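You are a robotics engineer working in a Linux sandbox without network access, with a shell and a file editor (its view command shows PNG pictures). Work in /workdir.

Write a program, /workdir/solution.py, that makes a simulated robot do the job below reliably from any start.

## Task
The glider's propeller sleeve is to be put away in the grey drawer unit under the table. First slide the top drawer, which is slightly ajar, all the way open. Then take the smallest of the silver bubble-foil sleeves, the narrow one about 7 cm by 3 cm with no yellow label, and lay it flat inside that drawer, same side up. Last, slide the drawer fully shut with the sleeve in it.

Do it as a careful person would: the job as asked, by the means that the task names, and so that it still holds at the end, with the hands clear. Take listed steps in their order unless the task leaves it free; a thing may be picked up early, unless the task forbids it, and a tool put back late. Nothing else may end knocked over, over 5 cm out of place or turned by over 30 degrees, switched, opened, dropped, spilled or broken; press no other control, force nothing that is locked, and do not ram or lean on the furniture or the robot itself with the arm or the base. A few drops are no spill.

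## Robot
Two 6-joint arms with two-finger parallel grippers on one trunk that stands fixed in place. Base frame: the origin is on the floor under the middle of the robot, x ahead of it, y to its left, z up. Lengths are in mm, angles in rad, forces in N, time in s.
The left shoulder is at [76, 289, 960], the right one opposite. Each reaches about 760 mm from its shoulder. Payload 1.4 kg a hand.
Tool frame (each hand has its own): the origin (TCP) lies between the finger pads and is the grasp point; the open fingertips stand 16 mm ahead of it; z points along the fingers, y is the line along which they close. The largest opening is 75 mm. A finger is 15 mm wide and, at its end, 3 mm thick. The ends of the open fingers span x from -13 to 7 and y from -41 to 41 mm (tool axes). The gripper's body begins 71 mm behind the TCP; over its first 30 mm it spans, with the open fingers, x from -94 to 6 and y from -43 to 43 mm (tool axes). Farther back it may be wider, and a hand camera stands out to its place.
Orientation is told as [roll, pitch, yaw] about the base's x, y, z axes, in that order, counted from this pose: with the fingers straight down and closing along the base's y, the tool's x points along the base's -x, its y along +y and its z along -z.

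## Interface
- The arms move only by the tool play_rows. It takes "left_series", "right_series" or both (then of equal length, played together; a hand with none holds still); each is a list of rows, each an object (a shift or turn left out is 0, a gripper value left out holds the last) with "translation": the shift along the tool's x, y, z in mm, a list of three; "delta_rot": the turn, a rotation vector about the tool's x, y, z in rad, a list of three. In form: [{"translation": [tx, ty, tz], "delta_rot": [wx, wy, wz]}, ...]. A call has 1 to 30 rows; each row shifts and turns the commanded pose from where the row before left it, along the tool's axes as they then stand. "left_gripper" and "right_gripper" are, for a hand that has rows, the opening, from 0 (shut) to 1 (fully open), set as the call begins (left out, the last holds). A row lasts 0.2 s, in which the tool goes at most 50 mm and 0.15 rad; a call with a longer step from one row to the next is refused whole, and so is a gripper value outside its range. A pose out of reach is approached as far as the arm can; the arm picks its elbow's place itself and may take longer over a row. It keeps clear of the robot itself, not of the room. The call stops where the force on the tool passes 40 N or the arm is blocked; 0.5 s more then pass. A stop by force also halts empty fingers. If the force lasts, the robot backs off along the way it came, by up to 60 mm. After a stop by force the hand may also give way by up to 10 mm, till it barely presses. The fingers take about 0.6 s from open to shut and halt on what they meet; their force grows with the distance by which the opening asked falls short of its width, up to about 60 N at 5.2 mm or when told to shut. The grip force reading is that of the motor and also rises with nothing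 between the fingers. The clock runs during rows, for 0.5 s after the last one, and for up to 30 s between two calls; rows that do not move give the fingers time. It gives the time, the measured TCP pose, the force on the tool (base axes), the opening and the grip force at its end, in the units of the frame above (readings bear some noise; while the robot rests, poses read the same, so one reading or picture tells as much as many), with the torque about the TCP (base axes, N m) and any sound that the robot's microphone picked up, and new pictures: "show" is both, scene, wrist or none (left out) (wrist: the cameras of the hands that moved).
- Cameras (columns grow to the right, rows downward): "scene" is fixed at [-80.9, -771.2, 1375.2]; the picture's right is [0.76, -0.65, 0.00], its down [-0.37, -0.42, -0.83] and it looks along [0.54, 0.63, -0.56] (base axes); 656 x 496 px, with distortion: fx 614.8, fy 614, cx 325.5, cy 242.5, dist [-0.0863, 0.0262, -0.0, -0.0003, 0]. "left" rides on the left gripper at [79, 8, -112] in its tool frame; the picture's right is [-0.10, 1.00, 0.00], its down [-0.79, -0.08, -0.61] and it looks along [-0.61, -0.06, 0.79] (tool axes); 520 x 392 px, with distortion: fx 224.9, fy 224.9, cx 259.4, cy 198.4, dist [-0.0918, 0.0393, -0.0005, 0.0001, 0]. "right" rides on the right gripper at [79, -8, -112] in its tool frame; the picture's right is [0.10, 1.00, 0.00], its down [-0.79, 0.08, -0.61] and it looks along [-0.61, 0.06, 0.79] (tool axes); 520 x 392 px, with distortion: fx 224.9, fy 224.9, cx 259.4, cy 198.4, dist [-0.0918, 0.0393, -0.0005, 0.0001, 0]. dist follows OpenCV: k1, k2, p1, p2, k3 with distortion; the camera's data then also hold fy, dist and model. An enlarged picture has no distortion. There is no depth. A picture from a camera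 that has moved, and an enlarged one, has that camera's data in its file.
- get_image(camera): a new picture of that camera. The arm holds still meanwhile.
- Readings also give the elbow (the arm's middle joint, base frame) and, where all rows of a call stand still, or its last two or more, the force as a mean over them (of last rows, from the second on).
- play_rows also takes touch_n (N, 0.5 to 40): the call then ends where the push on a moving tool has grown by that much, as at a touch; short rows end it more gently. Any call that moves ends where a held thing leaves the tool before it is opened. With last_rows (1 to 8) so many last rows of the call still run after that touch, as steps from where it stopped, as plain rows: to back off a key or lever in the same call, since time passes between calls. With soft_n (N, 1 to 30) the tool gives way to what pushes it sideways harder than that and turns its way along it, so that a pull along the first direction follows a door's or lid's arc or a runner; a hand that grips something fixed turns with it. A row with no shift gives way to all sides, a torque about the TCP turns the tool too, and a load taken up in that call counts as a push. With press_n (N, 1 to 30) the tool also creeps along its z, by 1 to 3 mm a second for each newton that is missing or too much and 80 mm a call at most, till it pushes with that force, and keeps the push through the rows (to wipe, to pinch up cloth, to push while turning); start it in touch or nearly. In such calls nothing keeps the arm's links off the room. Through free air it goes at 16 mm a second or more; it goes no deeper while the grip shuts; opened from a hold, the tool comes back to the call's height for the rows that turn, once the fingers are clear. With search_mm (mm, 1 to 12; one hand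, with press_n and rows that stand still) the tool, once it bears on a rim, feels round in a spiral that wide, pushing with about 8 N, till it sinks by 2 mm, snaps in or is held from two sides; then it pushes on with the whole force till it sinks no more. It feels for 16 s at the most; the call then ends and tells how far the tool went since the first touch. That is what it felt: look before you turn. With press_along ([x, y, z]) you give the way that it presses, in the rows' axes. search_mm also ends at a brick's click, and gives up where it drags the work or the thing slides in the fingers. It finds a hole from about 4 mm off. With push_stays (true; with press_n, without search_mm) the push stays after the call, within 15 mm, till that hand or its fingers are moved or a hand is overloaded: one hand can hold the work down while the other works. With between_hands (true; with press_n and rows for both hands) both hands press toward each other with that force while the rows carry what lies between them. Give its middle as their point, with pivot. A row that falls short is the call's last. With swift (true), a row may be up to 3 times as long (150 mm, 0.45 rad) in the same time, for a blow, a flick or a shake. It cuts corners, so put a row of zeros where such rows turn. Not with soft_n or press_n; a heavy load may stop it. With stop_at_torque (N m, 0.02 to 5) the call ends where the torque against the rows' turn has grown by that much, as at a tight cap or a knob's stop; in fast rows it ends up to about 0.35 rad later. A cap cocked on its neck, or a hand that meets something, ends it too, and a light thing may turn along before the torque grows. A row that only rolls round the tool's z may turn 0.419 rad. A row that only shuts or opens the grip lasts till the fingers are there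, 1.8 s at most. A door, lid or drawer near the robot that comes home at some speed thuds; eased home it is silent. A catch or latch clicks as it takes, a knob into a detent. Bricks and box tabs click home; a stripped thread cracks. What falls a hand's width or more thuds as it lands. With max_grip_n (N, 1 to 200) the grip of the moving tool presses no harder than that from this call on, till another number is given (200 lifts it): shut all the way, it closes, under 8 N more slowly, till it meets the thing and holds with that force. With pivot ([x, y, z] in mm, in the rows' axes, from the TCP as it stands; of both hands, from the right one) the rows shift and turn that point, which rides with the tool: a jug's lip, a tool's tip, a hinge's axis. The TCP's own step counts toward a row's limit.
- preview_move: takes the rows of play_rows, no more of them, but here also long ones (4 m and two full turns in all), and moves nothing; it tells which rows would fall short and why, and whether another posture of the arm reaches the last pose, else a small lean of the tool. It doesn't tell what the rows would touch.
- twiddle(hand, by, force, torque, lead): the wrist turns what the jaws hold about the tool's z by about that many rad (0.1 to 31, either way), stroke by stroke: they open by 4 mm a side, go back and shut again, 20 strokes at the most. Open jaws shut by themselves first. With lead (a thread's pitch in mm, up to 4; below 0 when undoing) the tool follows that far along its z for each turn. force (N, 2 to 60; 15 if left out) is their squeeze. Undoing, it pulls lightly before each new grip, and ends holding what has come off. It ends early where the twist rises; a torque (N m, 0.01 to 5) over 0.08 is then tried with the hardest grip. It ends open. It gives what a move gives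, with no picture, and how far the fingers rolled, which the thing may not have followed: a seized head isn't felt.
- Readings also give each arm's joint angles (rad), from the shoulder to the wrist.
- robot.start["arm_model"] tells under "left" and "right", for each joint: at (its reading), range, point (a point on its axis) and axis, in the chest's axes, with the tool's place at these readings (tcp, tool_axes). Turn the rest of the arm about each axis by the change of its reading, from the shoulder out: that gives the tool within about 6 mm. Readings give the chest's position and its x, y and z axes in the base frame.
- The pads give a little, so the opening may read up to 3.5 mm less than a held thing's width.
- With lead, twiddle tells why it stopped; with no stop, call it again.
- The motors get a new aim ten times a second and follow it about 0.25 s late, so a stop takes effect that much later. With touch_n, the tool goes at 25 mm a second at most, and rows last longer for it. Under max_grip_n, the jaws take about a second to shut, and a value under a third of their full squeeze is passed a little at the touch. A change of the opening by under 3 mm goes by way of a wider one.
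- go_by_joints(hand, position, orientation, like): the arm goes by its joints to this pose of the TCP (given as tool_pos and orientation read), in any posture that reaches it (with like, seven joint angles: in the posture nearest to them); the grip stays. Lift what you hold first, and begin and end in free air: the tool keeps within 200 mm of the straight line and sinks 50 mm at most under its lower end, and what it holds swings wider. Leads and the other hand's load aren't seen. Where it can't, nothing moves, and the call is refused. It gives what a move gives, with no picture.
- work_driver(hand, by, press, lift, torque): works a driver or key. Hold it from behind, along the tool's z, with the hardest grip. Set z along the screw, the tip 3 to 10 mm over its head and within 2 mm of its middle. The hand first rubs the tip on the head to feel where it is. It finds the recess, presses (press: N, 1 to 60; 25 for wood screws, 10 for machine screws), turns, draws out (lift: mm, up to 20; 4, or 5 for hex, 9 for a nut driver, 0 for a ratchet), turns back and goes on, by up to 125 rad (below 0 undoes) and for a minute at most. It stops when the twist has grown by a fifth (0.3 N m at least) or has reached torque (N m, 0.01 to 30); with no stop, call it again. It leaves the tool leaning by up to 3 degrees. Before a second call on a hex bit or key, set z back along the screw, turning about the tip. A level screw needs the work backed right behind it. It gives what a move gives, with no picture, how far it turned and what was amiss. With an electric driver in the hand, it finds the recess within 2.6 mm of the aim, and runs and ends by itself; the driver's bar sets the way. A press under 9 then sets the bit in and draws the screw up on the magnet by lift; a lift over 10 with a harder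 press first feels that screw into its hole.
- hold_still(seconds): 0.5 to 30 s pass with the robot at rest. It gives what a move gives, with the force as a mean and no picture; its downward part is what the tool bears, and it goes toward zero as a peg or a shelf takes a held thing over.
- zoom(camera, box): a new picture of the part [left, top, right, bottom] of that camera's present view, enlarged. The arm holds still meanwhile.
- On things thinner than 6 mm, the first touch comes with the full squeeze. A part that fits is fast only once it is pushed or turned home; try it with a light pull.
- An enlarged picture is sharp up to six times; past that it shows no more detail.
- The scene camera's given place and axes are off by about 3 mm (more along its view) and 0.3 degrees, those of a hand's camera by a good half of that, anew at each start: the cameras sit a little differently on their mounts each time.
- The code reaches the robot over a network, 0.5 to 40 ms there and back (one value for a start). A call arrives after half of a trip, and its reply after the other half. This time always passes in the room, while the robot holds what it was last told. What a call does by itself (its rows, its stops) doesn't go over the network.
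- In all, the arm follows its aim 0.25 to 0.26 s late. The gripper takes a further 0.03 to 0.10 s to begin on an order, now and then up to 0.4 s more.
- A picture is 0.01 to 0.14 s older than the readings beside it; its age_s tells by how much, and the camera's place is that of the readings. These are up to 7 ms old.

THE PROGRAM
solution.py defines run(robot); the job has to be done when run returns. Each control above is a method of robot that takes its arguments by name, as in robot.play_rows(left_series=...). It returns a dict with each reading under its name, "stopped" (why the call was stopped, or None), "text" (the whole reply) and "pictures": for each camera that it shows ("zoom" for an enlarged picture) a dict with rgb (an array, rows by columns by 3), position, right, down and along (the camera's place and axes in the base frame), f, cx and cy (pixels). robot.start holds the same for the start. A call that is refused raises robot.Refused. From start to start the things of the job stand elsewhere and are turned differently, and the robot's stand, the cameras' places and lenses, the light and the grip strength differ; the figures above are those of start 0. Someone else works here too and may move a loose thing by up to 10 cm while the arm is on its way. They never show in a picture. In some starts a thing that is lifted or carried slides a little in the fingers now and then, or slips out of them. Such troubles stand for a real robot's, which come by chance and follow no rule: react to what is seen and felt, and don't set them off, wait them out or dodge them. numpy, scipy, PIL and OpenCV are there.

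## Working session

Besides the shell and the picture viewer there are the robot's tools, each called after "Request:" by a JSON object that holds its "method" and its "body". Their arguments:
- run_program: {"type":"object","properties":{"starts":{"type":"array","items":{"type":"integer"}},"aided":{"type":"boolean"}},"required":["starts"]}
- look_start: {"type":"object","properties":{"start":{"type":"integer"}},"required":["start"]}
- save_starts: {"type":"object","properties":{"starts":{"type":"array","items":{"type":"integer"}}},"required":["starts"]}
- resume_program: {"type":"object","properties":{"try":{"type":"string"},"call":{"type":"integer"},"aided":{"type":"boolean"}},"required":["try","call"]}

Start 0 reads:
time_s: 0.0
left_tool_pos: [320.4, 89.8, 965.9]
left_orientation: [-0.008, 0.0, -0.005]
left_ft_force: [0.5, 0.2, 0.1]
left_moment: [0.0, 0.02, 0.0]
left_grip_width: 75.0
left_finger_force: 0.1
left_joint angles: [0.6, 0.374, 0.0, 1.435, 1.326, 1.564, 0.595]
left_elbow: [156.1, 234.1, 1206.1]
right_tool_pos: [250.6, -472.6, 1018.8]
right_orientation: [-0.012, 0.0, -0.005]
right_ft_force: [0.2, -0.2, 0.2]
right_moment: [-0.01, -0.03, 0.01]
right_grip_width: 75.0
right_finger_force: 0.0
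right_joint angles: [-0.628, 0.077, 0.0, 1.592, 1.466, 1.581, -0.625]
right_elbow: [91.9, -323.9, 1223.2]
chest position: [0.1, -0.1, 960.0]
chest axes: [[1.0, -0.0002, 0.0], [0.0002, 1.0, 0.0], [0.0, 0.0, 1.0]]
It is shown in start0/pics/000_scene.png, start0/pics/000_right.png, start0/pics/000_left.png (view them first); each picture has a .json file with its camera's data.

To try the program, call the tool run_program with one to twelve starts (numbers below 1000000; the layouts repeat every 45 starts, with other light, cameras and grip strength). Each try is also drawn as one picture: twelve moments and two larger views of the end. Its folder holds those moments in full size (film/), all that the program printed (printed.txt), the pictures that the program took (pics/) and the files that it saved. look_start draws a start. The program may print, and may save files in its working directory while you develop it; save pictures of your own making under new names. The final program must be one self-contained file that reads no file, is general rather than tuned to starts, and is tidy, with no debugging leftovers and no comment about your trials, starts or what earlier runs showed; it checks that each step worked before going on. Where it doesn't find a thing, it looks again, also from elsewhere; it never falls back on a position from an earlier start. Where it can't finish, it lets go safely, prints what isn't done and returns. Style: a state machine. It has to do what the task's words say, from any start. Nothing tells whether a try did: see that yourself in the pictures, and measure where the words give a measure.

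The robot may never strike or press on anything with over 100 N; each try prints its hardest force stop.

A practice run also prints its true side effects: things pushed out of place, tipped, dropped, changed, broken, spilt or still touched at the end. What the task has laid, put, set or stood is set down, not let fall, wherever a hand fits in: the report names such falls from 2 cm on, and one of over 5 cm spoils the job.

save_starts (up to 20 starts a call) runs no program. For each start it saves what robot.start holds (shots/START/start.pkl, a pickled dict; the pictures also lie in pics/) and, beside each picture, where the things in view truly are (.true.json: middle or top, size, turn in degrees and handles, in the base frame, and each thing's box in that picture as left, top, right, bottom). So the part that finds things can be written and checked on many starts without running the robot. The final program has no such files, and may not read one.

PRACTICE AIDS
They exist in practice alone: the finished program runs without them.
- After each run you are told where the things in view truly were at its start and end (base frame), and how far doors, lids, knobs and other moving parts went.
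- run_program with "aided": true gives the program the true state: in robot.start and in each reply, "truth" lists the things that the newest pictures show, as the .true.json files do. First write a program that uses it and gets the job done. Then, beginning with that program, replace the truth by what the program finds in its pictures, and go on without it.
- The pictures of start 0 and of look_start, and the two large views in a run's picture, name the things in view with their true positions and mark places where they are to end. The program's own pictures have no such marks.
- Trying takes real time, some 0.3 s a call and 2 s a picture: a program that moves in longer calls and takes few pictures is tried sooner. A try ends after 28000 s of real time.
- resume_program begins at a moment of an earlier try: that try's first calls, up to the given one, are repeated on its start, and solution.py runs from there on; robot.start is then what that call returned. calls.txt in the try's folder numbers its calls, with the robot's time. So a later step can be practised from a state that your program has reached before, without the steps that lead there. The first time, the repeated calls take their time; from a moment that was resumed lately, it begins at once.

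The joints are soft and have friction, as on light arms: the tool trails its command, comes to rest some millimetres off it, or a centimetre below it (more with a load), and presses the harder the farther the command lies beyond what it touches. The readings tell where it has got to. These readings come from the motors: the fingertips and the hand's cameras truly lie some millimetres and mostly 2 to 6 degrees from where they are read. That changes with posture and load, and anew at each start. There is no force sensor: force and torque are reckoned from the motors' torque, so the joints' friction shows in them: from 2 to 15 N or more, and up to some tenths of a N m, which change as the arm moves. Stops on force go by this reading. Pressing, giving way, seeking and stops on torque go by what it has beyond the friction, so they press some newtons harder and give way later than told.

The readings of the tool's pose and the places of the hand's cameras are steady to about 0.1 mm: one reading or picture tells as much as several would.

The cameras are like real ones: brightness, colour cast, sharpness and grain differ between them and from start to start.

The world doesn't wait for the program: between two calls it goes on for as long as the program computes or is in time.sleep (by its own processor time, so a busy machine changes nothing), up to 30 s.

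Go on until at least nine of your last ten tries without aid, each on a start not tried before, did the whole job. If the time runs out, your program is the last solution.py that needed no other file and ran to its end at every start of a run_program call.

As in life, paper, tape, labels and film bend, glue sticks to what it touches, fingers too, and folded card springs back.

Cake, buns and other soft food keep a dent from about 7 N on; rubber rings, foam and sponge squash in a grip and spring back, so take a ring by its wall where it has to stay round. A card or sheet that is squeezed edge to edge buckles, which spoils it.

```bash
cd /workdir && ls -laR . | head -50 && cat start0/pics/*.json
```

```text
.:
total 16
drwxr-xr-x  4 agent agent 4096 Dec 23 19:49 .
drwxr-xr-x 22 root  root  4096 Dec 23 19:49 ..
drwxr-xr-x  2 agent agent 4096 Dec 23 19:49 pics
drwxr-xr-x  3 agent agent 4096 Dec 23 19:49 start0

./pics:
total 8
drwxr-xr-x 2 agent agent 4096 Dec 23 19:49 .
drwxr-xr-x 4 agent agent 4096 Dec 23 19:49 ..

./start0:
total 12
drwxr-xr-x 3 agent agent 4096 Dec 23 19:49 .
drwxr-xr-x 4 agent agent 4096 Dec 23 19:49 ..
drwxr-xr-x 2 agent agent 4096 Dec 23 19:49 pics

./start0/pics:
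total 932
drwxr-xr-x 2 agent agent   4096 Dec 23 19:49 .
drwxr-xr-x 3 agent agent   4096 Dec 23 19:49 ..
-rw-r--r-- 1 agent agent    275 Jan  1  1970 000_left.json
-rw-r--r-- 1 agent agent 244000 Jan  1  1970 000_left.png
-rw-r--r-- 1 agent agent    276 Jan  1  1970 000_right.json
-rw-r--r-- 1 agent agent 263684 Jan  1  1970 000_right.png
-rw-r--r-- 1 agent agent    272 Jan  1  1970 000_scene.json
-rw-r--r-- 1 agent agent 421286 Jan  1  1970 000_scene.png
{"position": [242.0, 98.2, 1078.4], "right": [0.1018, 0.9948, -0.0105], "down": [0.7862, -0.074, 0.6136], "along": [0.6096, -0.0707, -0.7895], "f": 224.9, "cx": 259.4, "cy": 198.4, "fy": 224.9, "dist": [-0.0918, 0.0393, -0.0005, 0.0001, 0], "model": "radial", "age_s": 0.107}{"position": [171.1, -478.9, 1131.2], "right": [-0.0937, 0.9955, -0.0142], "down": [0.7873, 0.0828, 0.6111], "along": [0.6095, 0.046, -0.7914], "f": 224.9, "cx": 259.4, "cy": 198.4, "fy": 224.9, "dist": [-0.0918, 0.0393, -0.0005, 0.0001, 0], "model": "radial", "age_s": 0.127}{"position": [-80.9, -771.2, 1375.2], "right": [0.7567, -0.6537, 0.0], "down": [-0.3655, -0.423, -0.8291], "along": [0.542, 0.6274, -0.5591], "f": 614.8, "cx": 325.5, "cy": 242.5, "fy": 614.0, "dist": [-0.0863, 0.0262, -0.0, -0.0003, 0], "model": "radial", "age_s": 0.103}
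```

View /workdir/start0/pics/000_scene.png

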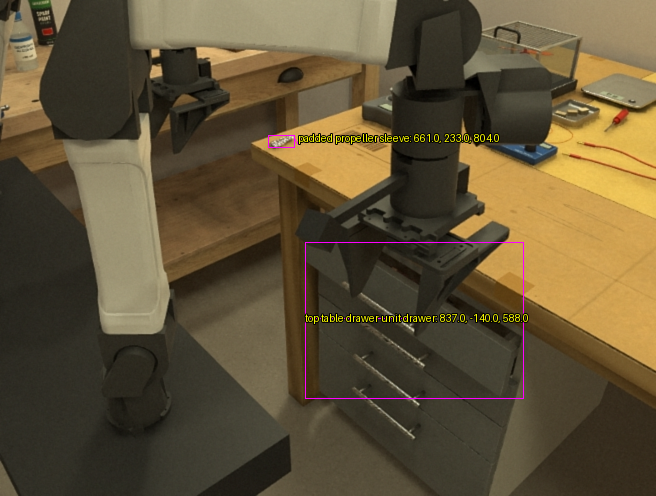

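View /workdir/start0/pics/000_right.png

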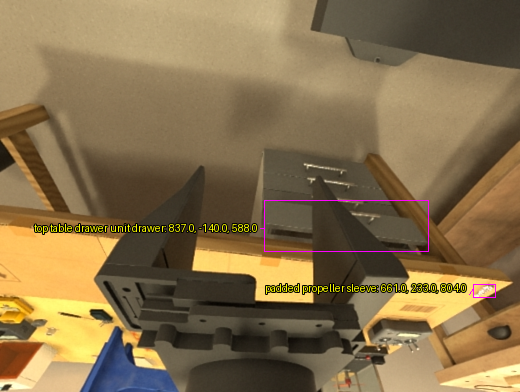

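View /workdir/start0/pics/000_left.png

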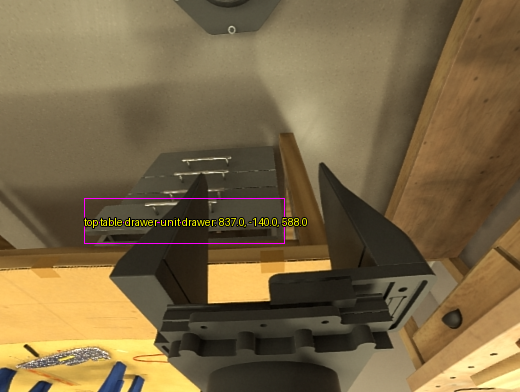

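Request:
{"method": "save_starts", "body": {"starts": [0,1,2,3,4,5,6,7,8,9,10,11,12,13,14,15,16,17,18,19]}}

```text
shots/0: start.pkl, pics/000_scene.true.json, pics/000_right.true.json, pics/000_left.true.json
shots/1: start.pkl, pics/000_scene.true.json, pics/000_right.true.json, pics/000_left.true.json
shots/2: start.pkl, pics/000_scene.true.json, pics/000_right.true.json, pics/000_left.true.json
shots/3: start.pkl, pics/000_scene.true.json, pics/000_right.true.json, pics/000_left.true.json
shots/4: start.pkl, pics/000_scene.true.json, pics/000_right.true.json, pics/000_left.true.json
shots/5: start.pkl, pics/000_scene.true.json, pics/000_right.true.json, pics/000_left.true.json
shots/6: start.pkl, pics/000_scene.true.json, pics/000_right.true.json, pics/000_left.true.json
shots/7: start.pkl, pics/000_scene.true.json, pics/000_right.true.json, pics/000_left.true.json
shots/8: start.pkl, pics/000_scene.true.json, pics/000_right.true.json, pics/000_left.true.json
shots/9: start.pkl, pics/000_scene.true.json, pics/000_right.true.json, pics/000_left.true.json
shots/10: start.pkl, pics/000_scene.true.json, pics/000_right.true.json, pics/000_left.true.json
shots/11: start.pkl, pics/000_scene.true.json, pics/000_right.true.json, pics/000_left.true.json
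shots/12: start.pkl, pics/000_scene.true.json, pics/000_right.true.json, pics/000_left.true.json
shots/13: start.pkl, pics/000_scene.true.json, pics/000_right.true.json, pics/000_left.true.json
shots/14: start.pkl, pics/000_scene.true.json, pics/000_right.true.json, pics/000_left.true.json
shots/15: start.pkl, pics/000_scene.true.json, pics/000_right.true.json, pics/000_left.true.json
shots/16: start.pkl, pics/000_scene.true.json, pics/000_right.true.json, pics/000_left.true.json
shots/17: start.pkl, pics/000_scene.true.json, pics/000_right.true.json, pics/000_left.true.json
shots/18: start.pkl, pics/000_scene.true.json, pics/000_right.true.json, pics/000_left.true.json
shots/19: start.pkl, pics/000_scene.true.json, pics/000_right.true.json, pics/000_left.true.json
```

Request:
{"method": "look_start", "body": {"start": 1}}

```text
time_s: 0.0
left_tool_pos: [260.6, 74.3, 1003.3]
left_orientation: [0.003, 0.01, -0.004]
left_ft_force: [0.6, 0.7, -0.3]
left_moment: [0.01, 0.0, -0.02]
left_grip_width: 75.0
left_finger_force: 0.1
left_joint angles: [0.744, 0.248, 0.0, 1.454, 1.449, 1.567, 0.74]
left_elbow: [122.0, 243.0, 1215.9]
right_tool_pos: [316.3, -236.6, 965.3]
right_orientation: [0.007, -0.006, 0.0]
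right_ft_force: [-0.5, -0.9, 0.6]
right_moment: [0.01, -0.02, 0.01]
right_grip_width: 75.0
right_finger_force: 0.0
right_joint angles: [0.204, 0.126, 0.0, 1.749, 1.258, 1.564, 0.204]
right_elbow: [112.0, -289.1, 1222.1]
chest position: [-0.1, -0.2, 960.0]
chest axes: [[1.0, 0.0002, 0.0], [-0.0002, 1.0, 0.0], [0.0, 0.0, 1.0]]
pictures: runs/002_start1/pics/000_scene.png, runs/002_start1/pics/000_right.png, runs/002_start1/pics/000_left.png
```

Request:
{"method": "save_starts", "body": {"starts": [20,21,22,23,24,25,26,27,28,29,30,31,32,33,34,35,36,37,38,39]}}

```text
shots/20: start.pkl, pics/000_scene.true.json, pics/000_right.true.json, pics/000_left.true.json
shots/21: start.pkl, pics/000_scene.true.json, pics/000_right.true.json, pics/000_left.true.json
shots/22: start.pkl, pics/000_scene.true.json, pics/000_right.true.json, pics/000_left.true.json
shots/23: start.pkl, pics/000_scene.true.json, pics/000_right.true.json, pics/000_left.true.json
shots/24: start.pkl, pics/000_scene.true.json, pics/000_right.true.json, pics/000_left.true.json
shots/25: start.pkl, pics/000_scene.true.json, pics/000_right.true.json, pics/000_left.true.json
shots/26: start.pkl, pics/000_scene.true.json, pics/000_right.true.json, pics/000_left.true.json
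shots/27: start.pkl, pics/000_scene.true.json, pics/000_right.true.json, pics/000_left.true.json
shots/28: start.pkl, pics/000_scene.true.json, pics/000_right.true.json, pics/000_left.true.json
shots/29: start.pkl, pics/000_scene.true.json, pics/000_right.true.json, pics/000_left.true.json
shots/30: start.pkl, pics/000_scene.true.json, pics/000_right.true.json, pics/000_left.true.json
shots/31: start.pkl, pics/000_scene.true.json, pics/000_right.true.json, pics/000_left.true.json
shots/32: start.pkl, pics/000_scene.true.json, pics/000_right.true.json, pics/000_left.true.json
shots/33: start.pkl, pics/000_scene.true.json, pics/000_right.true.json, pics/000_left.true.json
shots/34: start.pkl, pics/000_scene.true.json, pics/000_right.true.json, pics/000_left.true.json
shots/35: start.pkl, pics/000_scene.true.json, pics/000_right.true.json, pics/000_left.true.json
shots/36: start.pkl, pics/000_scene.true.json, pics/000_right.true.json, pics/000_left.true.json
shots/37: start.pkl, pics/000_scene.true.json, pics/000_right.true.json, pics/000_left.true.json
shots/38: start.pkl, pics/000_scene.true.json, pics/000_right.true.json, pics/000_left.true.json
shots/39: start.pkl, pics/000_scene.true.json, pics/000_right.true.json, pics/000_left.true.json
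```

Request:
{"method": "save_starts", "body": {"starts": [40,41,42,43,44]}}

```text
shots/40: start.pkl, pics/000_scene.true.json, pics/000_right.true.json, pics/000_left.true.json
shots/41: start.pkl, pics/000_scene.true.json, pics/000_right.true.json, pics/000_left.true.json
shots/42: start.pkl, pics/000_scene.true.json, pics/000_right.true.json, pics/000_left.true.json
shots/43: start.pkl, pics/000_scene.true.json, pics/000_right.true.json, pics/000_left.true.json
shots/44: start.pkl, pics/000_scene.true.json, pics/000_right.true.json, pics/000_left.true.json
```

```bash
cd /workdir && ls shots/0 shots/0/pics && cat shots/0/pics/*.true.json; echo; python3 -c "
import pickle
d=pickle.load(open('shots/0/start.pkl','rb'))
for k,v in d.items():
    if k=='pictures':
        for c,p in v.items(): print(c,{a:(b if a!='rgb' else b.shape) for a,b in p.items()})
    else: print(k,repr(v))
"; nproc; python3 -c "import cv2,scipy,numpy;print(cv2.__version__,scipy.__version__,numpy.__version__)"; pip list 2>/dev/null
```

```text
shots/0:
pics
start.pkl

shots/0/pics:
000_left.json
000_left.png
000_left.true.json
000_right.json
000_right.png
000_right.true.json
000_scene.json
000_scene.png
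000_scene.true.json
{"time_s": 0.0, "things": [{"name": "top table drawer unit drawer", "centre": [837.0, -140.0, 588.0], "handles": [[602.0, -140.0, 601.0]], "moves": "slides", "axis": [-1.0, 0.0, 0.0], "now": 40.0, "shut_open": [0.0, 445.0], "box": [84, 198, 284, 243]}, {"name": "padded propeller sleeve", "centre": [661.0, 233.0, 804.0], "size": [73.0, 32.0, 9.0], "yaw": -7.0, "tilt": 0, "foot_top_z": [800.0, 809.0]}]}{"time_s": 0.0, "things": [{"name": "top table drawer unit drawer", "centre": [837.0, -140.0, 588.0], "handles": [[602.0, -140.0, 601.0]], "moves": "slides", "axis": [-1.0, 0.0, 0.0], "now": 40.0, "shut_open": [0.0, 445.0], "box": [264, 200, 428, 251]}, {"name": "padded propeller sleeve", "centre": [661.0, 233.0, 804.0], "size": [73.0, 32.0, 9.0], "yaw": -7.0, "tilt": 0, "foot_top_z": [800.0, 809.0], "box": [473, 284, 495, 297]}]}{"time_s": 0.0, "things": [{"name": "top table drawer unit drawer", "centre": [837.0, -140.0, 588.0], "handles": [[602.0, -140.0, 601.0]], "moves": "slides", "axis": [-1.0, 0.0, 0.0], "now": 40.0, "shut_open": [0.0, 445.0], "box": [305, 242, 523, 398]}, {"name": "padded propeller sleeve", "centre": [661.0, 233.0, 804.0], "size": [73.0, 32.0, 9.0], "yaw": -7.0, "tilt": 0, "foot_top_z": [800.0, 809.0], "box": [268, 135, 294, 147]}]}
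stopped None
text 'time_s: 0.0\nleft_tool_pos: [320.4, 89.8, 965.9]\nleft_orientation: [-0.008, 0.0, -0.005]\nleft_ft_force: [0.5, 0.2, 0.1]\nleft_moment: [0.0, 0.02, 0.0]\nleft_grip_width: 75.0\nleft_finger_force: 0.1\nleft_joint angles: [0.6, 0.374, 0.0, 1.435, 1.326, 1.564, 0.595]\nleft_elbow: [156.1, 234.1, 1206.1]\nright_tool_pos: [250.6, -472.6, 1018.8]\nright_orientation: [-0.012, 0.0, -0.005]\nright_ft_force: [0.2, -0.2, 0.2]\nright_moment: [-0.01, -0.03, 0.01]\nright_grip_width: 75.0\nright_finger_force: 0.0\nright_joint angles: [-0.628, 0.077, 0.0, 1.592, 1.466, 1.581, -0.625]\nright_elbow: [91.9, -323.9, 1223.2]\nchest position: [0.1, -0.1, 960.0]\nchest axes: [[1.0, -0.0002, 0.0], [0.0002, 1.0, 0.0], [0.0, 0.0, 1.0]]'
time_s 0.0
left_tool_pos [320.4, 89.8, 965.9]
left_orientation [-0.008, 0.0, -0.005]
left_ft_force [0.5, 0.2, 0.1]
left_moment [0.0, 0.02, 0.0]
left_grip_width 75.0
left_finger_force 0.1
left_joint angles [0.6, 0.374, 0.0, 1.435, 1.326, 1.564, 0.595]
left_elbow [156.1, 234.1, 1206.1]
right_tool_pos [250.6, -472.6, 1018.8]
right_orientation [-0.012, 0.0, -0.005]
right_ft_force [0.2, -0.2, 0.2]
right_moment [-0.01, -0.03, 0.01]
right_grip_width 75.0
right_finger_force 0.0
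right_joint angles [-0.628, 0.077, 0.0, 1.592, 1.466, 1.581, -0.625]
right_elbow [91.9, -323.9, 1223.2]
chest position [0.1, -0.1, 960.0]
chest axes [[1.0, -0.0002, 0.0], [0.0002, 1.0, 0.0], [0.0, 0.0, 1.0]]
scene {'position': array([ -80.9, -771.2, 1375.2]), 'right': array([ 0.7567, -0.6537,  0.    ]), 'down': array([-0.3655, -0.423 , -0.8291]), 'along': array([ 0.542 ,  0.6274, -0.5591]), 'f': 614.8, 'cx': 325.5, 'cy': 242.5, 'fy': 614.0, 'dist': array([-0.0863,  0.0262, -0.    , -0.0003,  0.    ]), 'model': 'radial', 'age_s': 0.103, 'rgb': (496, 656, 3)}
right {'position': array([ 171.1, -478.9, 1131.2]), 'right': array([-0.0937,  0.9955, -0.0142]), 'down': array([0.7873, 0.0828, 0.6111]), 'along': array([ 0.6095,  0.046 , -0.7914]), 'f': 224.9, 'cx': 259.4, 'cy': 198.4, 'fy': 224.9, 'dist': array([-0.0918,  0.0393, -0.0005,  0.0001,  0.    ]), 'model': 'radial', 'age_s': 0.127, 'rgb': (392, 520, 3)}
left {'position': array([ 242. ,   98.2, 1078.4]), 'right': array([ 0.1018,  0.9948, -0.0105]), 'down': array([ 0.7862, -0.074 ,  0.6136]), 'along': array([ 0.6096, -0.0707, -0.7895]), 'f': 224.9, 'cx': 259.4, 'cy': 198.4, 'fy': 224.9, 'dist': array([-0.0918,  0.0393, -0.0005,  0.0001,  0.    ]), 'model': 'radial', 'age_s': 0.107, 'rgb': (392, 520, 3)}
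arm_model {'left': {'at': [0.60057, 0.37402, 0.0, 1.43501, 1.32732, 1.56312, 0.59568], 'range': [[-2.58309, 3.01942], [-1.53589, 2.05949], [0.0, 0.0], [0.03491, 3.05433], [-1.53589, 1.53589], [0.03491, 3.10669], [-2.05949, 2.05949]], 'point': [[60.0, 300.0, -40.9], [76.5, 288.7, 0.0], [76.5, 288.7, 0.0], [156.0, 234.2, 245.8], [364.1, 91.6, 246.2], [397.1, 69.1, 172.5], [364.5, 91.1, 136.9]], 'axis': [[0.0, 0.0, -1.0], [0.5652, 0.825, 0.0], [0.0, 0.0, 0.0], [0.5652, 0.825, 0.0], [0.5652, 0.825, 0.0], [0.825, -0.5651, 0.0053], [-0.0001, 0.0093, 1.0]], 'slides': [False, False, False, False, False, False, False], 'tcp': [320.5, 90.1, 6.0], 'tool_axes': [[-1.0, 0.005, -0.0001], [0.005, 0.9999, -0.0093], [0.0001, -0.0093, -1.0]]}, 'right': {'at': [-0.62867, 0.07627, 0.0, 1.59226, 1.46608, 1.58162, -0.62413], 'range': [[-2.58309, 3.01942], [-1.53589, 2.05949], [0.0, 0.0], [0.03491, 3.05433], [-1.53589, 1.53589], [0.03491, 3.10669], [-2.05949, 2.05949]], 'point': [[60.0, -300.0, -40.9], [76.2, -311.7, 0.0], [76.2, -311.7, 0.0], [92.5, -323.6, 263.2], [294.4, -470.4, 299.0], [326.8, -493.9, 225.3], [294.8, -471.2, 189.7]], 'axis': [[0.0, 0.0, 1.0], [0.588, 0.8089, 0.0], [0.0, 0.0, 0.0], [0.588, 0.8089, 0.0], [0.588, 0.8089, 0.0], [-0.8088, 0.588, -0.0069], [-0.0008, -0.0129, -0.9999]], 'slides': [False, False, False, False, False, False, False], 'tcp': [250.7, -472.7, 58.8], 'tool_axes': [[-1.0, 0.0045, 0.0008], [0.0045, 0.9999, -0.0129], [-0.0008, -0.0129, -0.9999]]}}
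2
4.12.0 1.16.1 2.3.5
```

```bash
cd /workdir && python3 -c "
import pickle,json
for s in range(45):
    d=pickle.load(open(f'shots/{s}/start.pkl','rb'))
    t=json.load(open(f'shots/{s}/pics/000_scene.true.json'))
    o=''
    for th in t['things']:
        if 'drawer' in th['name']: o+=f\" D h{th['handles']} ax{th['axis']} now{th['now']} {th['shut_open']}\"
        else: o+=f\" | {th['name'][:12]} {th['centre']} {th['size']} yaw{th['yaw']} box{th.get('box')}\"
    print(s,o, d['pictures']['scene']['position'], d['left_tool_pos'], d['right_tool_pos'])
"
python3 -c "
from PIL import Image
for k in range(4):
    W=Image.new('RGB',(656*3,496*4))
    for i in range(12):
        s=k*12+i
        if s<45: W.paste(Image.open(f'shots/{s}/pics/000_scene.png'),((i%3)*656,(i//3)*496))
    W.save(f'/tmp/m{k}.png')
"
```

```text
0  D h[[602.0, -140.0, 601.0]] ax[-1.0, 0.0, 0.0] now40.0 [0.0, 445.0] | padded prope [661.0, 233.0, 804.0] [73.0, 32.0, 9.0] yaw-7.0 box[268, 135, 294, 147] [ -80.9 -771.2 1375.2] [320.4, 89.8, 965.9] [250.6, -472.6, 1018.8]
1  D h[[468.0, -171.0, 601.0]] ax[-0.71, 0.71, 0.0] now40.0 [0.0, 445.0] | padded prope [723.0, -150.0, 804.0] [73.0, 32.0, 9.0] yaw118.0 box[199, 208, 215, 231] [ 187.   627.1 1471.4] [260.6, 74.3, 1003.3] [316.3, -236.6, 965.3]
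2  D h[[652.0, -190.0, 601.0]] ax[-1.0, 0.0, 0.0] now40.0 [0.0, 445.0] | padded prope [769.0, 172.0, 804.0] [73.0, 32.0, 9.0] yaw-125.0 box[155, 273, 198, 289] [  31.9  625.9 1407.9] [318.5, 95.8, 966.0] [296.8, -150.0, 998.1]
3  D h[[631.0, 221.0, 601.0]] ax[-0.71, -0.71, 0.0] now40.0 [0.0, 445.0] | padded prope [555.0, 489.0, 804.0] [73.0, 32.0, 9.0] yaw-66.0 box[466, 209, 482, 231] [ 838.9 -524.1 1567.4] [282.0, 277.5, 964.5] [272.0, -14.4, 965.7]
4  D h[[468.0, -171.0, 601.0]] ax[-0.71, 0.71, 0.0] now40.0 [0.0, 445.0] | padded prope [744.0, 49.0, 804.0] [73.0, 32.0, 9.0] yaw-45.0 box[163, 269, 202, 296] [ 497.4  589.1 1567.4] [310.6, 120.0, 965.5] [243.5, -484.0, 963.5]
5  D h[[552.0, -90.0, 601.0]] ax[-1.0, 0.0, 0.0] now40.0 [0.0, 445.0] | padded prope [684.0, 229.0, 804.0] [73.0, 32.0, 9.0] yaw-64.0 box[358, 179, 390, 192] [ 176.7 -660.2 1664.5] [298.2, 149.8, 964.6] [300.6, -143.8, 964.8]
6  D h[[468.0, -242.0, 601.0]] ax[-0.71, 0.71, 0.0] now40.0 [0.0, 445.0] | padded prope [763.0, -16.0, 804.0] [73.0, 32.0, 9.0] yaw153.0 box[177, 330, 223, 351] [ 808.6  425.7 1712. ] [269.8, 45.7, 965.4] [294.5, -261.8, 964.7]Traceback (most recent call last):
  File "<string>", line 9, in <module>
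    else: o+=f" | {th['name'][:12]} {th['centre']} {th['size']} yaw{th['yaw']} box{th.get('box')}"
                                                    ~~^^^^^^^^
KeyError: 'size'
```

View /tmp/m0.png

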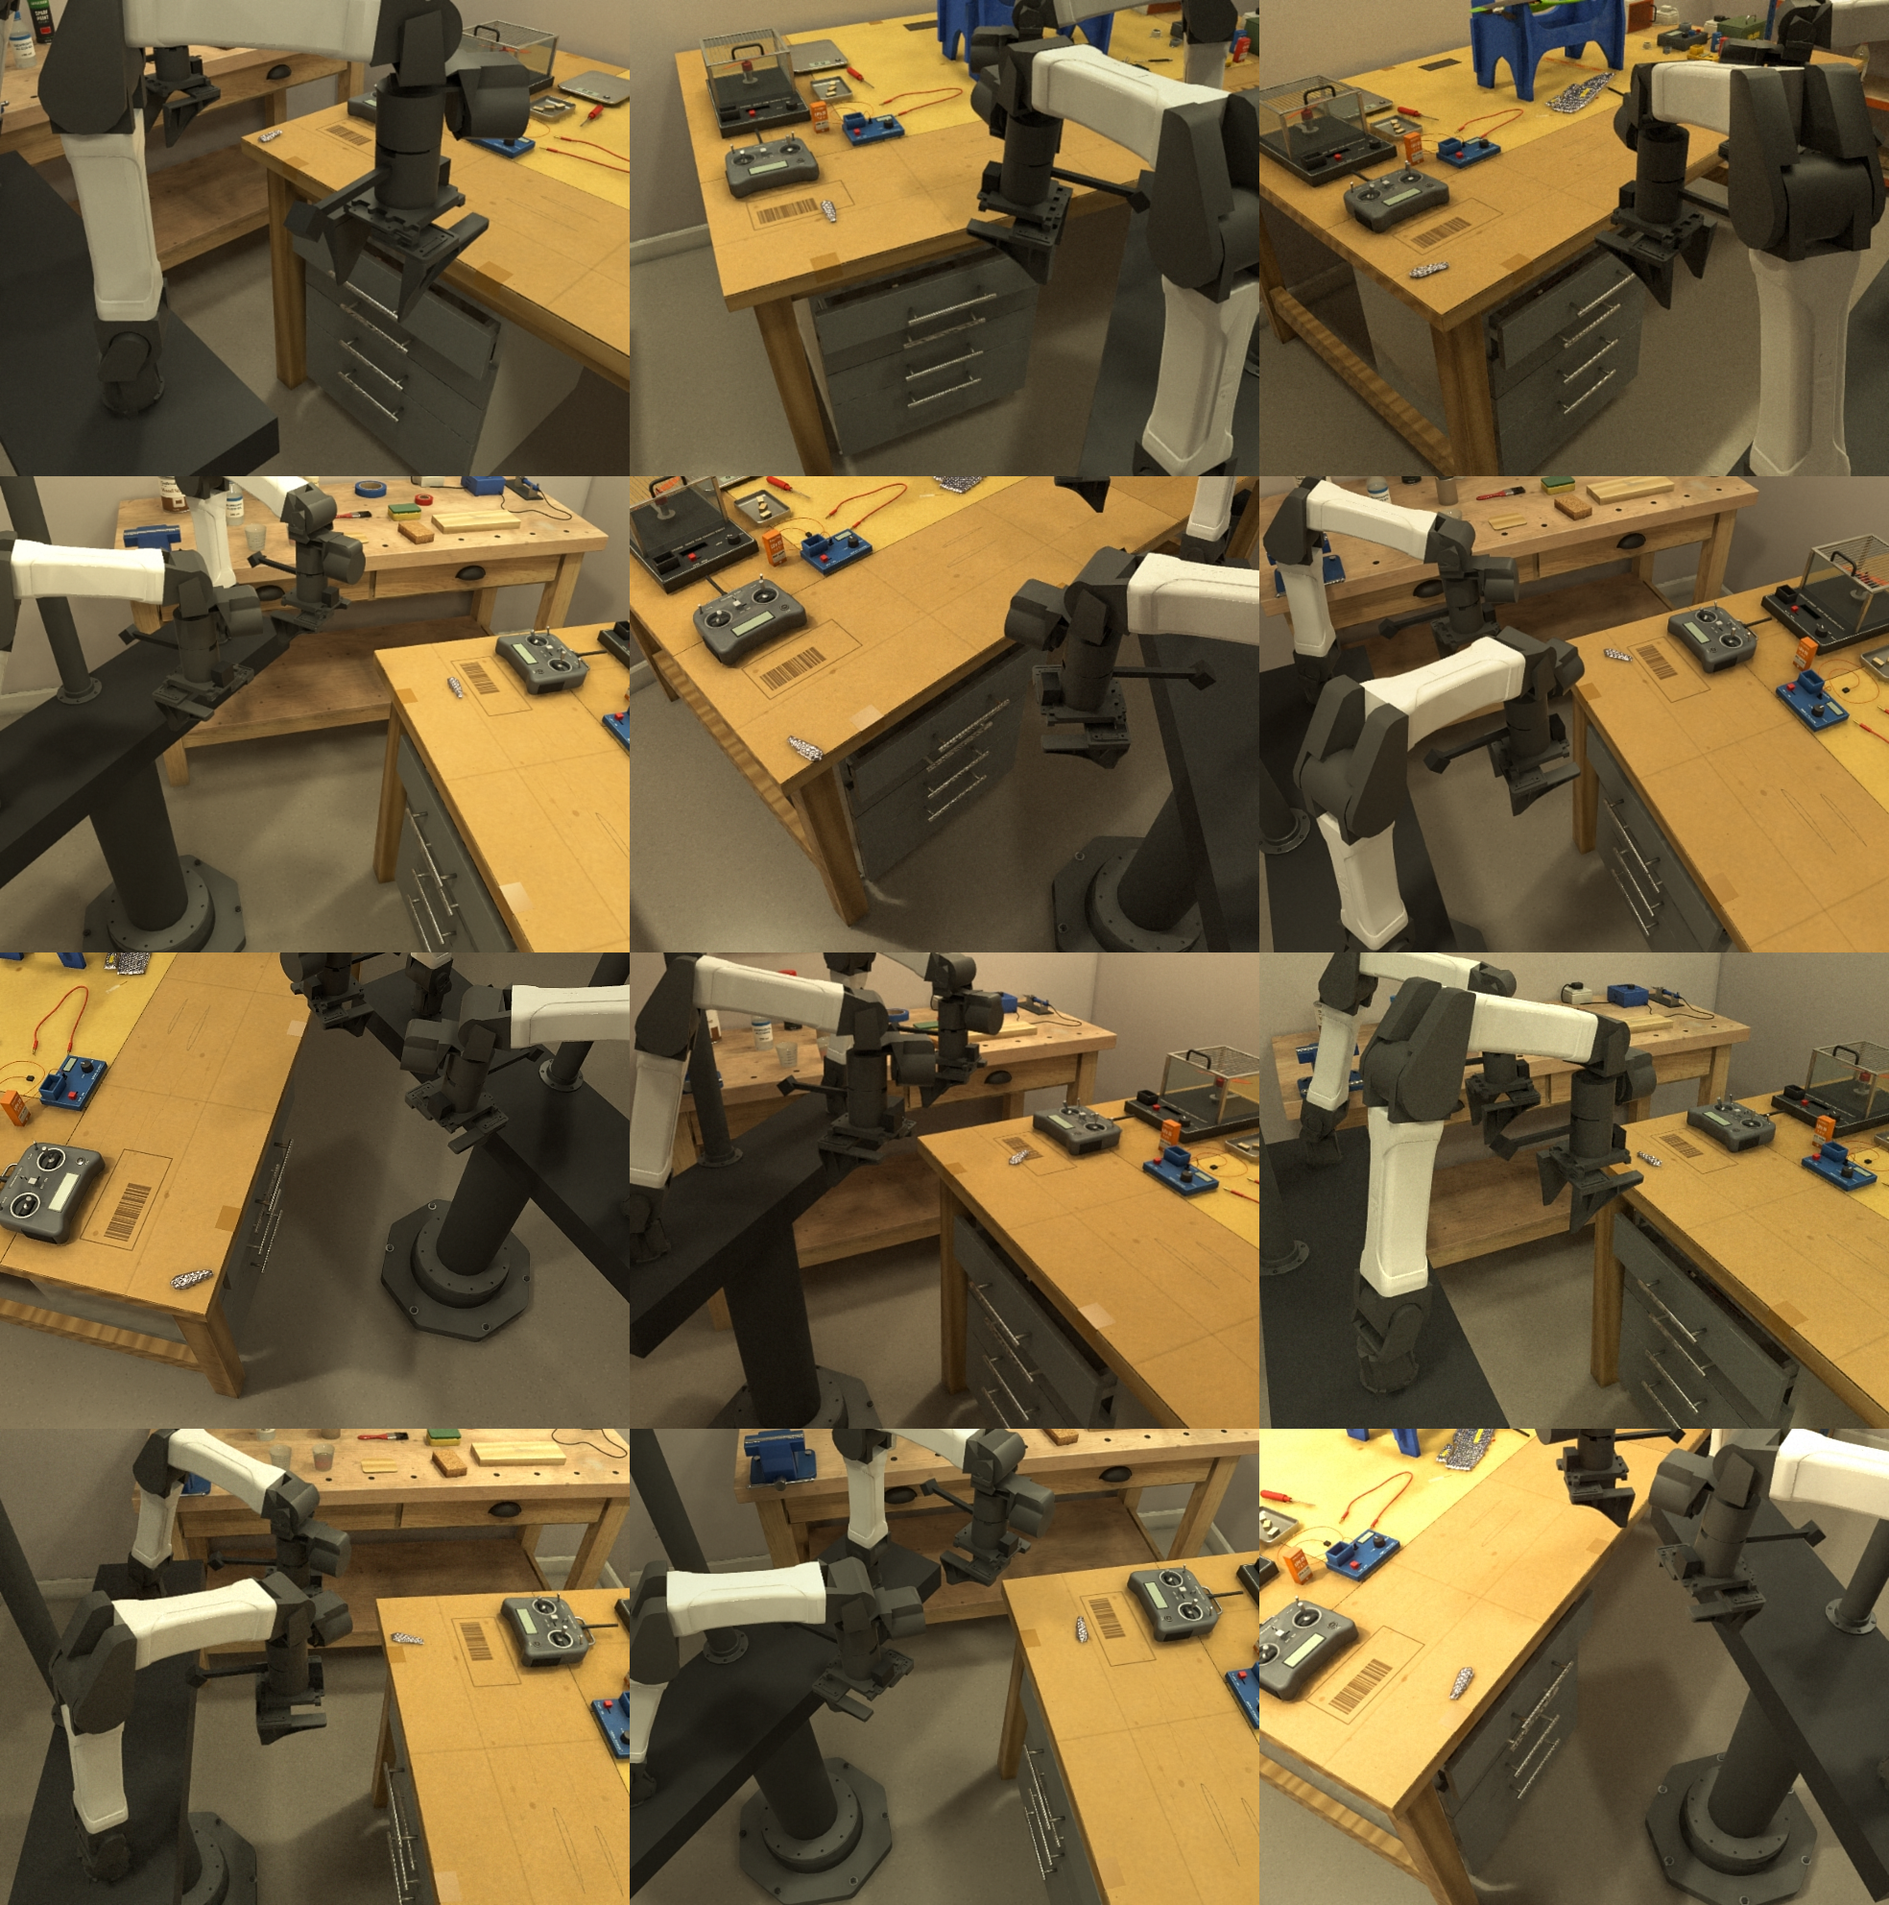

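```bash
cd /workdir && cat shots/7/pics/000_scene.true.json; echo; python3 -c "
import pickle,json,numpy as np
np.set_printoptions(precision=0,suppress=True)
for s in range(45):
    d=pickle.load(open(f'shots/{s}/start.pkl','rb'))
    T={}
    for c in ['left','right','scene']:
      t=json.load(open(f'shots/{s}/pics/000_{c}.true.json'))
      for th in t['things']: T[th['name']]=th
    D=T['top table drawer unit drawer']; S=T['padded propeller sleeve']
    h=np.array(D['handles'][0]); a=np.array(D['axis']); a/=np.linalg.norm(a); l=np.array([a[1],-a[0],0])
    r=np.array(S['centre'])-h
    print(s,h,round(np.degrees(np.arctan2(-a[1],-a[0]))),D['now'],'end',h+a*405,'| S',S['centre'],S['yaw'],'rel',round(-r@a),round(r@l),'dist L',round(np.hypot(S['centre'][0]-60,S['centre'][1]-300)),'R',round(np.hypot(S['centre'][0]-60,S['centre'][1]+300)), d['pictures']['scene']['position'], [k for k in T if 'drawer unit d' not in k and 'propeller sl' not in k])
"
```

```text
{"time_s": 0.0, "things": [{"name": "top table drawer unit drawer", "centre": [691.0, 210.0, 588.0], "handles": [[525.0, 44.0, 601.0]], "moves": "slides", "axis": [-0.71, -0.71, 0.0], "now": 40.0, "shut_open": [0.0, 445.0], "box": [337, 273, 510, 500]}, {"name": "padded propeller sleeve", "centre": [489.0, 324.0, 804.0], "size": [73.0, 32.0, 9.0], "yaw": 60.0, "tilt": 0, "foot_top_z": [800.0, 809.0], "box": [395, 205, 417, 220]}, {"name": "calibrate button", "centre": [597.0, 413.0, 842.0], "handles": [[597.0, 413.0, 843.0]], "moves": "slides", "axis": [0.0, 0.0, -1.0], "now": -0.0, "shut_open": [0.0, 2.0], "box": [463, 186, 471, 190]}, {"name": "throttle stick", "centre": [551.0, 522.0, 851.0], "handles": [[545.0, 517.0, 866.0]], "moves": "turns", "axis": [-0.71, 0.71, 0.0], "pivot": [557.0, 529.0, 834.0], "now": -28.0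, "shut_open": [-28.0, 28.0], "box": [451, 153, 460, 169]}, {"name": "radio transmitter", "centre": [618.0, 519.0, 826.0], "size": [187.0, 241.0, 52.0], "yaw": -45.0, "tilt": 0, "foot_top_z": [800.0, 852.0], "box": [419, 159, 527, 212]}, {"name": "aileron stick", "centre": [628.0, 458.0, 854.0], "handles": [[628.0, 458.0, 870.0]], "moves": "turns", "axis": [0.71, 0.71, 0.0], "pivot": [628.0, 458.0, 834.0], "now": -0.0, "shut_open": [-28.0, 28.0], "box": [482, 166, 489, 185]}, {"name": "transmitter power switch", "centre": [591.0, 501.0, 849.0], "handles": [[591.0, 501.0, 850.0]], "moves": "slides", "axis": [0.71, -0.71, 0.0], "now": 0.0, "shut_open": [0.0, 12.0], "box": [468, 166, 475, 174]}, {"name": "flap switch", "centre": [664.0, 472.0, 855.0], "moves": "turns", "axis": [-0.71, 0.71, 0.0], "pivot": [668.0, 475.0, 840.0], "now": -18.0, "shut_open": [-18.0, 18.0], "box": [501, 172, 506, 183]}, {"name": "rate switch", "centre": [571.0, 565.0, 855.0], "moves": "turns", "axis": [-0.71, 0.71, 0.0], "pivot": [574.0, 569.0, 840.0], "now": -18.0, "shut_open": [-18.0, 18.0], "box": [466, 151, 470, 162]}]}
0 [ 602. -140.  601.] 0 40.0 end [ 197. -140.  601.] | S [661.0, 233.0, 804.0] -7.0 rel 59 373 dist L 605 R 803 [ -81. -771. 1375.] []
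1 [ 468. -171.  601.] -45 40.0 end [182. 115. 601.] | S [723.0, -150.0, 804.0] 118.0 rel 165 195 dist L 801 R 680 [ 187.  627. 1471.] []
2 [ 652. -190.  601.] 0 40.0 end [ 247. -190.  601.] | S [769.0, 172.0, 804.0] -125.0 rel 117 362 dist L 720 R 852 [  32.  626. 1408.] []
3 [631. 221. 601.] 45 40.0 end [345. -65. 601.] | S [555.0, 489.0, 804.0] -66.0 rel 136 243 dist L 530 R 931 [ 839. -524. 1567.] []
4 [ 468. -171.  601.] -45 40.0 end [182. 115. 601.] | S [744.0, 49.0, 804.0] -45.0 rel 40 351 dist L 729 R 768 [ 497.  589. 1567.] []
5 [552. -90. 601.] 0 40.0 end [147. -90. 601.] | S [684.0, 229.0, 804.0] -64.0 rel 132 319 dist L 628 R 818 [ 177. -660. 1664.] []
6 [ 468. -242.  601.] -45 40.0 end [182.  44. 601.] | S [763.0, -16.0, 804.0] 153.0 rel 49 368 dist L 771 R 758 [ 809.  426. 1712.] []
7 [525.  44. 601.] 45 40.0 end [ 239. -242.  601.] | S [489.0, 324.0, 804.0] 60.0 rel 173 223 dist L 430 R 757 [ 754. -806. 1394.] ['calibrate button', 'throttle stick', 'radio transmitter', 'aileron stick', 'transmitter power switch', 'flap switch', 'rate switch']
8 [ 602. -140.  601.] 0 40.0 end [ 197. -140.  601.] | S [704.0, 101.0, 804.0] 86.0 rel 102 241 dist L 674 R 759 [  29. -835. 1421.] []
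9 [552. -90. 601.] 0 40.0 end [147. -90. 601.] | S [607.0, 190.0, 804.0] -34.0 rel 55 280 dist L 558 R 734 [ 345. -689. 1706.] []
10 [560. 221. 601.] 45 40.0 end [274. -65. 601.] | S [488.0, 492.0, 804.0] 107.0 rel 141 243 dist L 469 R 900 [ 715. -350. 1734.] []
11 [ 468. -171.  601.] -45 40.0 end [182. 115. 601.] | S [637.0, -86.0, 804.0] 43.0 rel 59 180 dist L 694 R 615 [ 622.  564. 1588.] []
12 [560. 221. 601.] 45 40.0 end [274. -65. 601.] | S [452.0, 484.0, 804.0] -149.0 rel 110 262 dist L 433 R 877 [ 865. -532. 1522.] ['calibrate button', 'throttle stick', 'radio transmitter']
13 [602.  60. 601.] 0 40.0 end [197.  60. 601.] | S [663.0, 337.0, 804.0] -40.0 rel 61 277 dist L 604 R 877 [ 394. 1025. 1384.] []
14 [595. 185. 601.] 45 40.0 end [ 309. -101.  601.] | S [598.0, 327.0, 804.0] 110.0 rel 103 98 dist L 539 R 826 [ 939. -555. 1514.] []
15 [ 652. -190.  601.] 0 40.0 end [ 247. -190.  601.] | S [767.0, 171.0, 804.0] -50.0 rel 115 361 dist L 719 R 850 [ -24. -748. 1969.] []
16 [552. -90. 601.] 0 40.0 end [147. -90. 601.] | S [613.0, 144.0, 804.0] 40.0 rel 61 234 dist L 575 R 709 [ 116.  908. 1669.] []
17 [ 539. -100.  601.] -45 40.0 end [253. 186. 601.] | S [731.0, 3.0, 804.0] 46.0 rel 63 209 dist L 734 R 736 [ 915.  563. 1382.] ['hex driver']
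18 [ 468. -171.  601.] -45 40.0 end [182. 115. 601.] | S [573.0, -180.0, 804.0] 167.0 rel 81 68 dist L 703 R 527 [ 807.  627. 1460.] []
19 [525. 185. 601.] 45 40.0 end [ 239. -101.  601.] | S [380.0, 559.0, 804.0] 95.0 rel 162 367 dist L 412 R 917 [ 763. -587. 1510.] ['calibrate button', 'throttle stick', 'radio transmitter', 'aileron stick']
20 [ 468. -171.  601.] -45 40.0 end [182. 115. 601.] | S [761.0, 18.0, 804.0] 12.0 rel 74 341 dist L 756 R 770 [ 616.  468. 1666.] []
21 [552. -90. 601.] 0 40.0 end [147. -90. 601.] | S [698.0, 188.0, 804.0] -98.0 rel 146 278 dist L 648 R 803 [  88.  742. 1443.] []
22 [552. -90. 601.] 0 40.0 end [147. -90. 601.] | S [616.0, 253.0, 804.0] 4.0 rel 64 343 dist L 558 R 784 [ 229. -857. 1493.] []
23 [552. -90. 601.] 0 40.0 end [147. -90. 601.] | S [590.0, 228.0, 804.0] 120.0 rel 38 318 dist L 535 R 748 [ 369. -815. 1594.] []
24 [595. 185. 601.] 45 40.0 end [ 309. -101.  601.] | S [404.0, 496.0, 804.0] 85.0 rel 85 355 dist L 396 R 867 [ 850. -858. 1737.] []
25 [560. 150. 601.] 45 40.0 end [ 274. -136.  601.] | S [482.0, 501.0, 804.0] 81.0 rel 193 303 dist L 467 R 905 [1074. -907. 1587.] ['calibrate button', 'throttle stick', 'radio transmitter', 'aileron stick', 'transmitter power switch', 'rate switch', 'flap switch']
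26 [ 552. -240.  601.] 0 40.0 end [ 147. -240.  601.] | S [694.0, 29.0, 804.0] 16.0 rel 142 269 dist L 689 R 714 [  228. -1000.  1993.] []
27 [631. 221. 601.] 45 40.0 end [345. -65. 601.] | S [459.0, 499.0, 804.0] 75.0 rel 75 318 dist L 446 R 893 [ 888. -598. 1441.] []
28 [ 602. -140.  601.] 0 40.0 end [ 197. -140.  601.] | S [698.0, 178.0, 804.0] 4.0 rel 96 318 dist L 650 R 797 [ 142. -912. 1404.] []
29 [525.  44. 601.] 45 40.0 end [ 239. -242.  601.] | S [389.0, 393.0, 804.0] 32.0 rel 151 343 dist L 342 R 767 [ 633. -581. 1680.] ['throttle stick', 'rate switch', 'transmitter power switch', 'radio transmitter', 'calibrate button', 'aileron stick', 'plywood former']
30 [525.  44. 601.] 45 40.0 end [ 239. -242.  601.] | S [450.0, 268.0, 804.0] 106.0 rel 105 211 dist L 391 R 689 [ 839. -752. 1430.] ['calibrate button', 'radio transmitter', 'aileron stick', 'throttle stick', 'transmitter power switch', 'flap switch', 'rate switch']
31 [602. -40. 601.] 0 40.0 end [197. -40. 601.] | S [692.0, 256.0, 804.0] -32.0 rel 90 296 dist L 634 R 842 [ 135.  564. 1552.] []
32 [ 502. -140.  601.] 0 40.0 end [  97. -140.  601.] | S [661.0, 63.0, 804.0] 116.0 rel 159 203 dist L 646 R 702 [ 224.  671. 1504.] []
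33 [552. -90. 601.] 0 40.0 end [147. -90. 601.] | S [694.0, 6.0, 804.0] -8.0 rel 142 96 dist L 699 R 704 [  97.  716. 1394.] []
34 [560. 150. 601.] 45 40.0 end [ 274. -136.  601.] | S [388.0, 441.0, 804.0] -56.0 rel 84 327 dist L 357 R 810 [1078. -572. 1369.] []
35 [ 468. -171.  601.] -45 40.0 end [182. 115. 601.] | S [735.0, -21.0, 804.0] 14.0 rel 83 295 dist L 747 R 730 [ 856.  482. 1538.] []
36 [552. -90. 601.] 0 40.0 end [147. -90. 601.] | S [717.0, 113.0, 804.0] 35.0 rel 165 203 dist L 683 R 776 [ 363.  676. 1582.] []
37 [602. -40. 601.] 0 40.0 end [197. -40. 601.] | S [665.0, 17.0, 804.0] -40.0 rel 63 57 dist L 668 R 683 [  14. -657. 1502.] []
38 [560. 221. 601.] 45 40.0 end [274. -65. 601.] | S [403.0, 581.0, 804.0] 121.0 rel 144 366 dist L 443 R 945 [ 346. -677. 1934.] []
39 [552. -90. 601.] 0 40.0 end [147. -90. 601.] | S [699.0, 144.0, 804.0] -43.0 rel 147 234 dist L 658 R 778 [ 109. -896. 1390.] []
40 [560. 221. 601.] 45 40.0 end [274. -65. 601.] | S [410.0, 557.0, 804.0] -115.0 rel 132 344 dist L 434 R 926 [ 620. -351. 1748.] ['calibrate button', 'throttle stick', 'radio transmitter', 'transmitter power switch', 'aileron stick']
41 [552. -90. 601.] 0 40.0 end [147. -90. 601.] | S [680.0, 166.0, 804.0] -97.0 rel 128 256 dist L 634 R 776 [ 197. -828. 1528.] []
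42 [525.  44. 601.] 45 40.0 end [ 239. -242.  601.] | S [416.0, 396.0, 804.0] 65.0 rel 172 326 dist L 369 R 782 [ 557. -568. 1706.] ['calibrate button', 'throttle stick', 'radio transmitter', 'aileron stick', 'transmitter power switch', 'flap switch', 'rate switch']
43 [552. -90. 601.] 0 40.0 end [147. -90. 601.] | S [671.0, 155.0, 804.0] 7.0 rel 119 245 dist L 628 R 762 [  43. -869. 1922.] []
44 [525. 115. 601.] 45 40.0 end [ 239. -171.  601.] | S [541.0, 405.0, 804.0] 40.0 rel 216 194 dist L 492 R 853 [ 374. -648. 1568.] ['calibrate button', 'throttle stick', 'radio transmitter', 'aileron stick', 'transmitter power switch']
```

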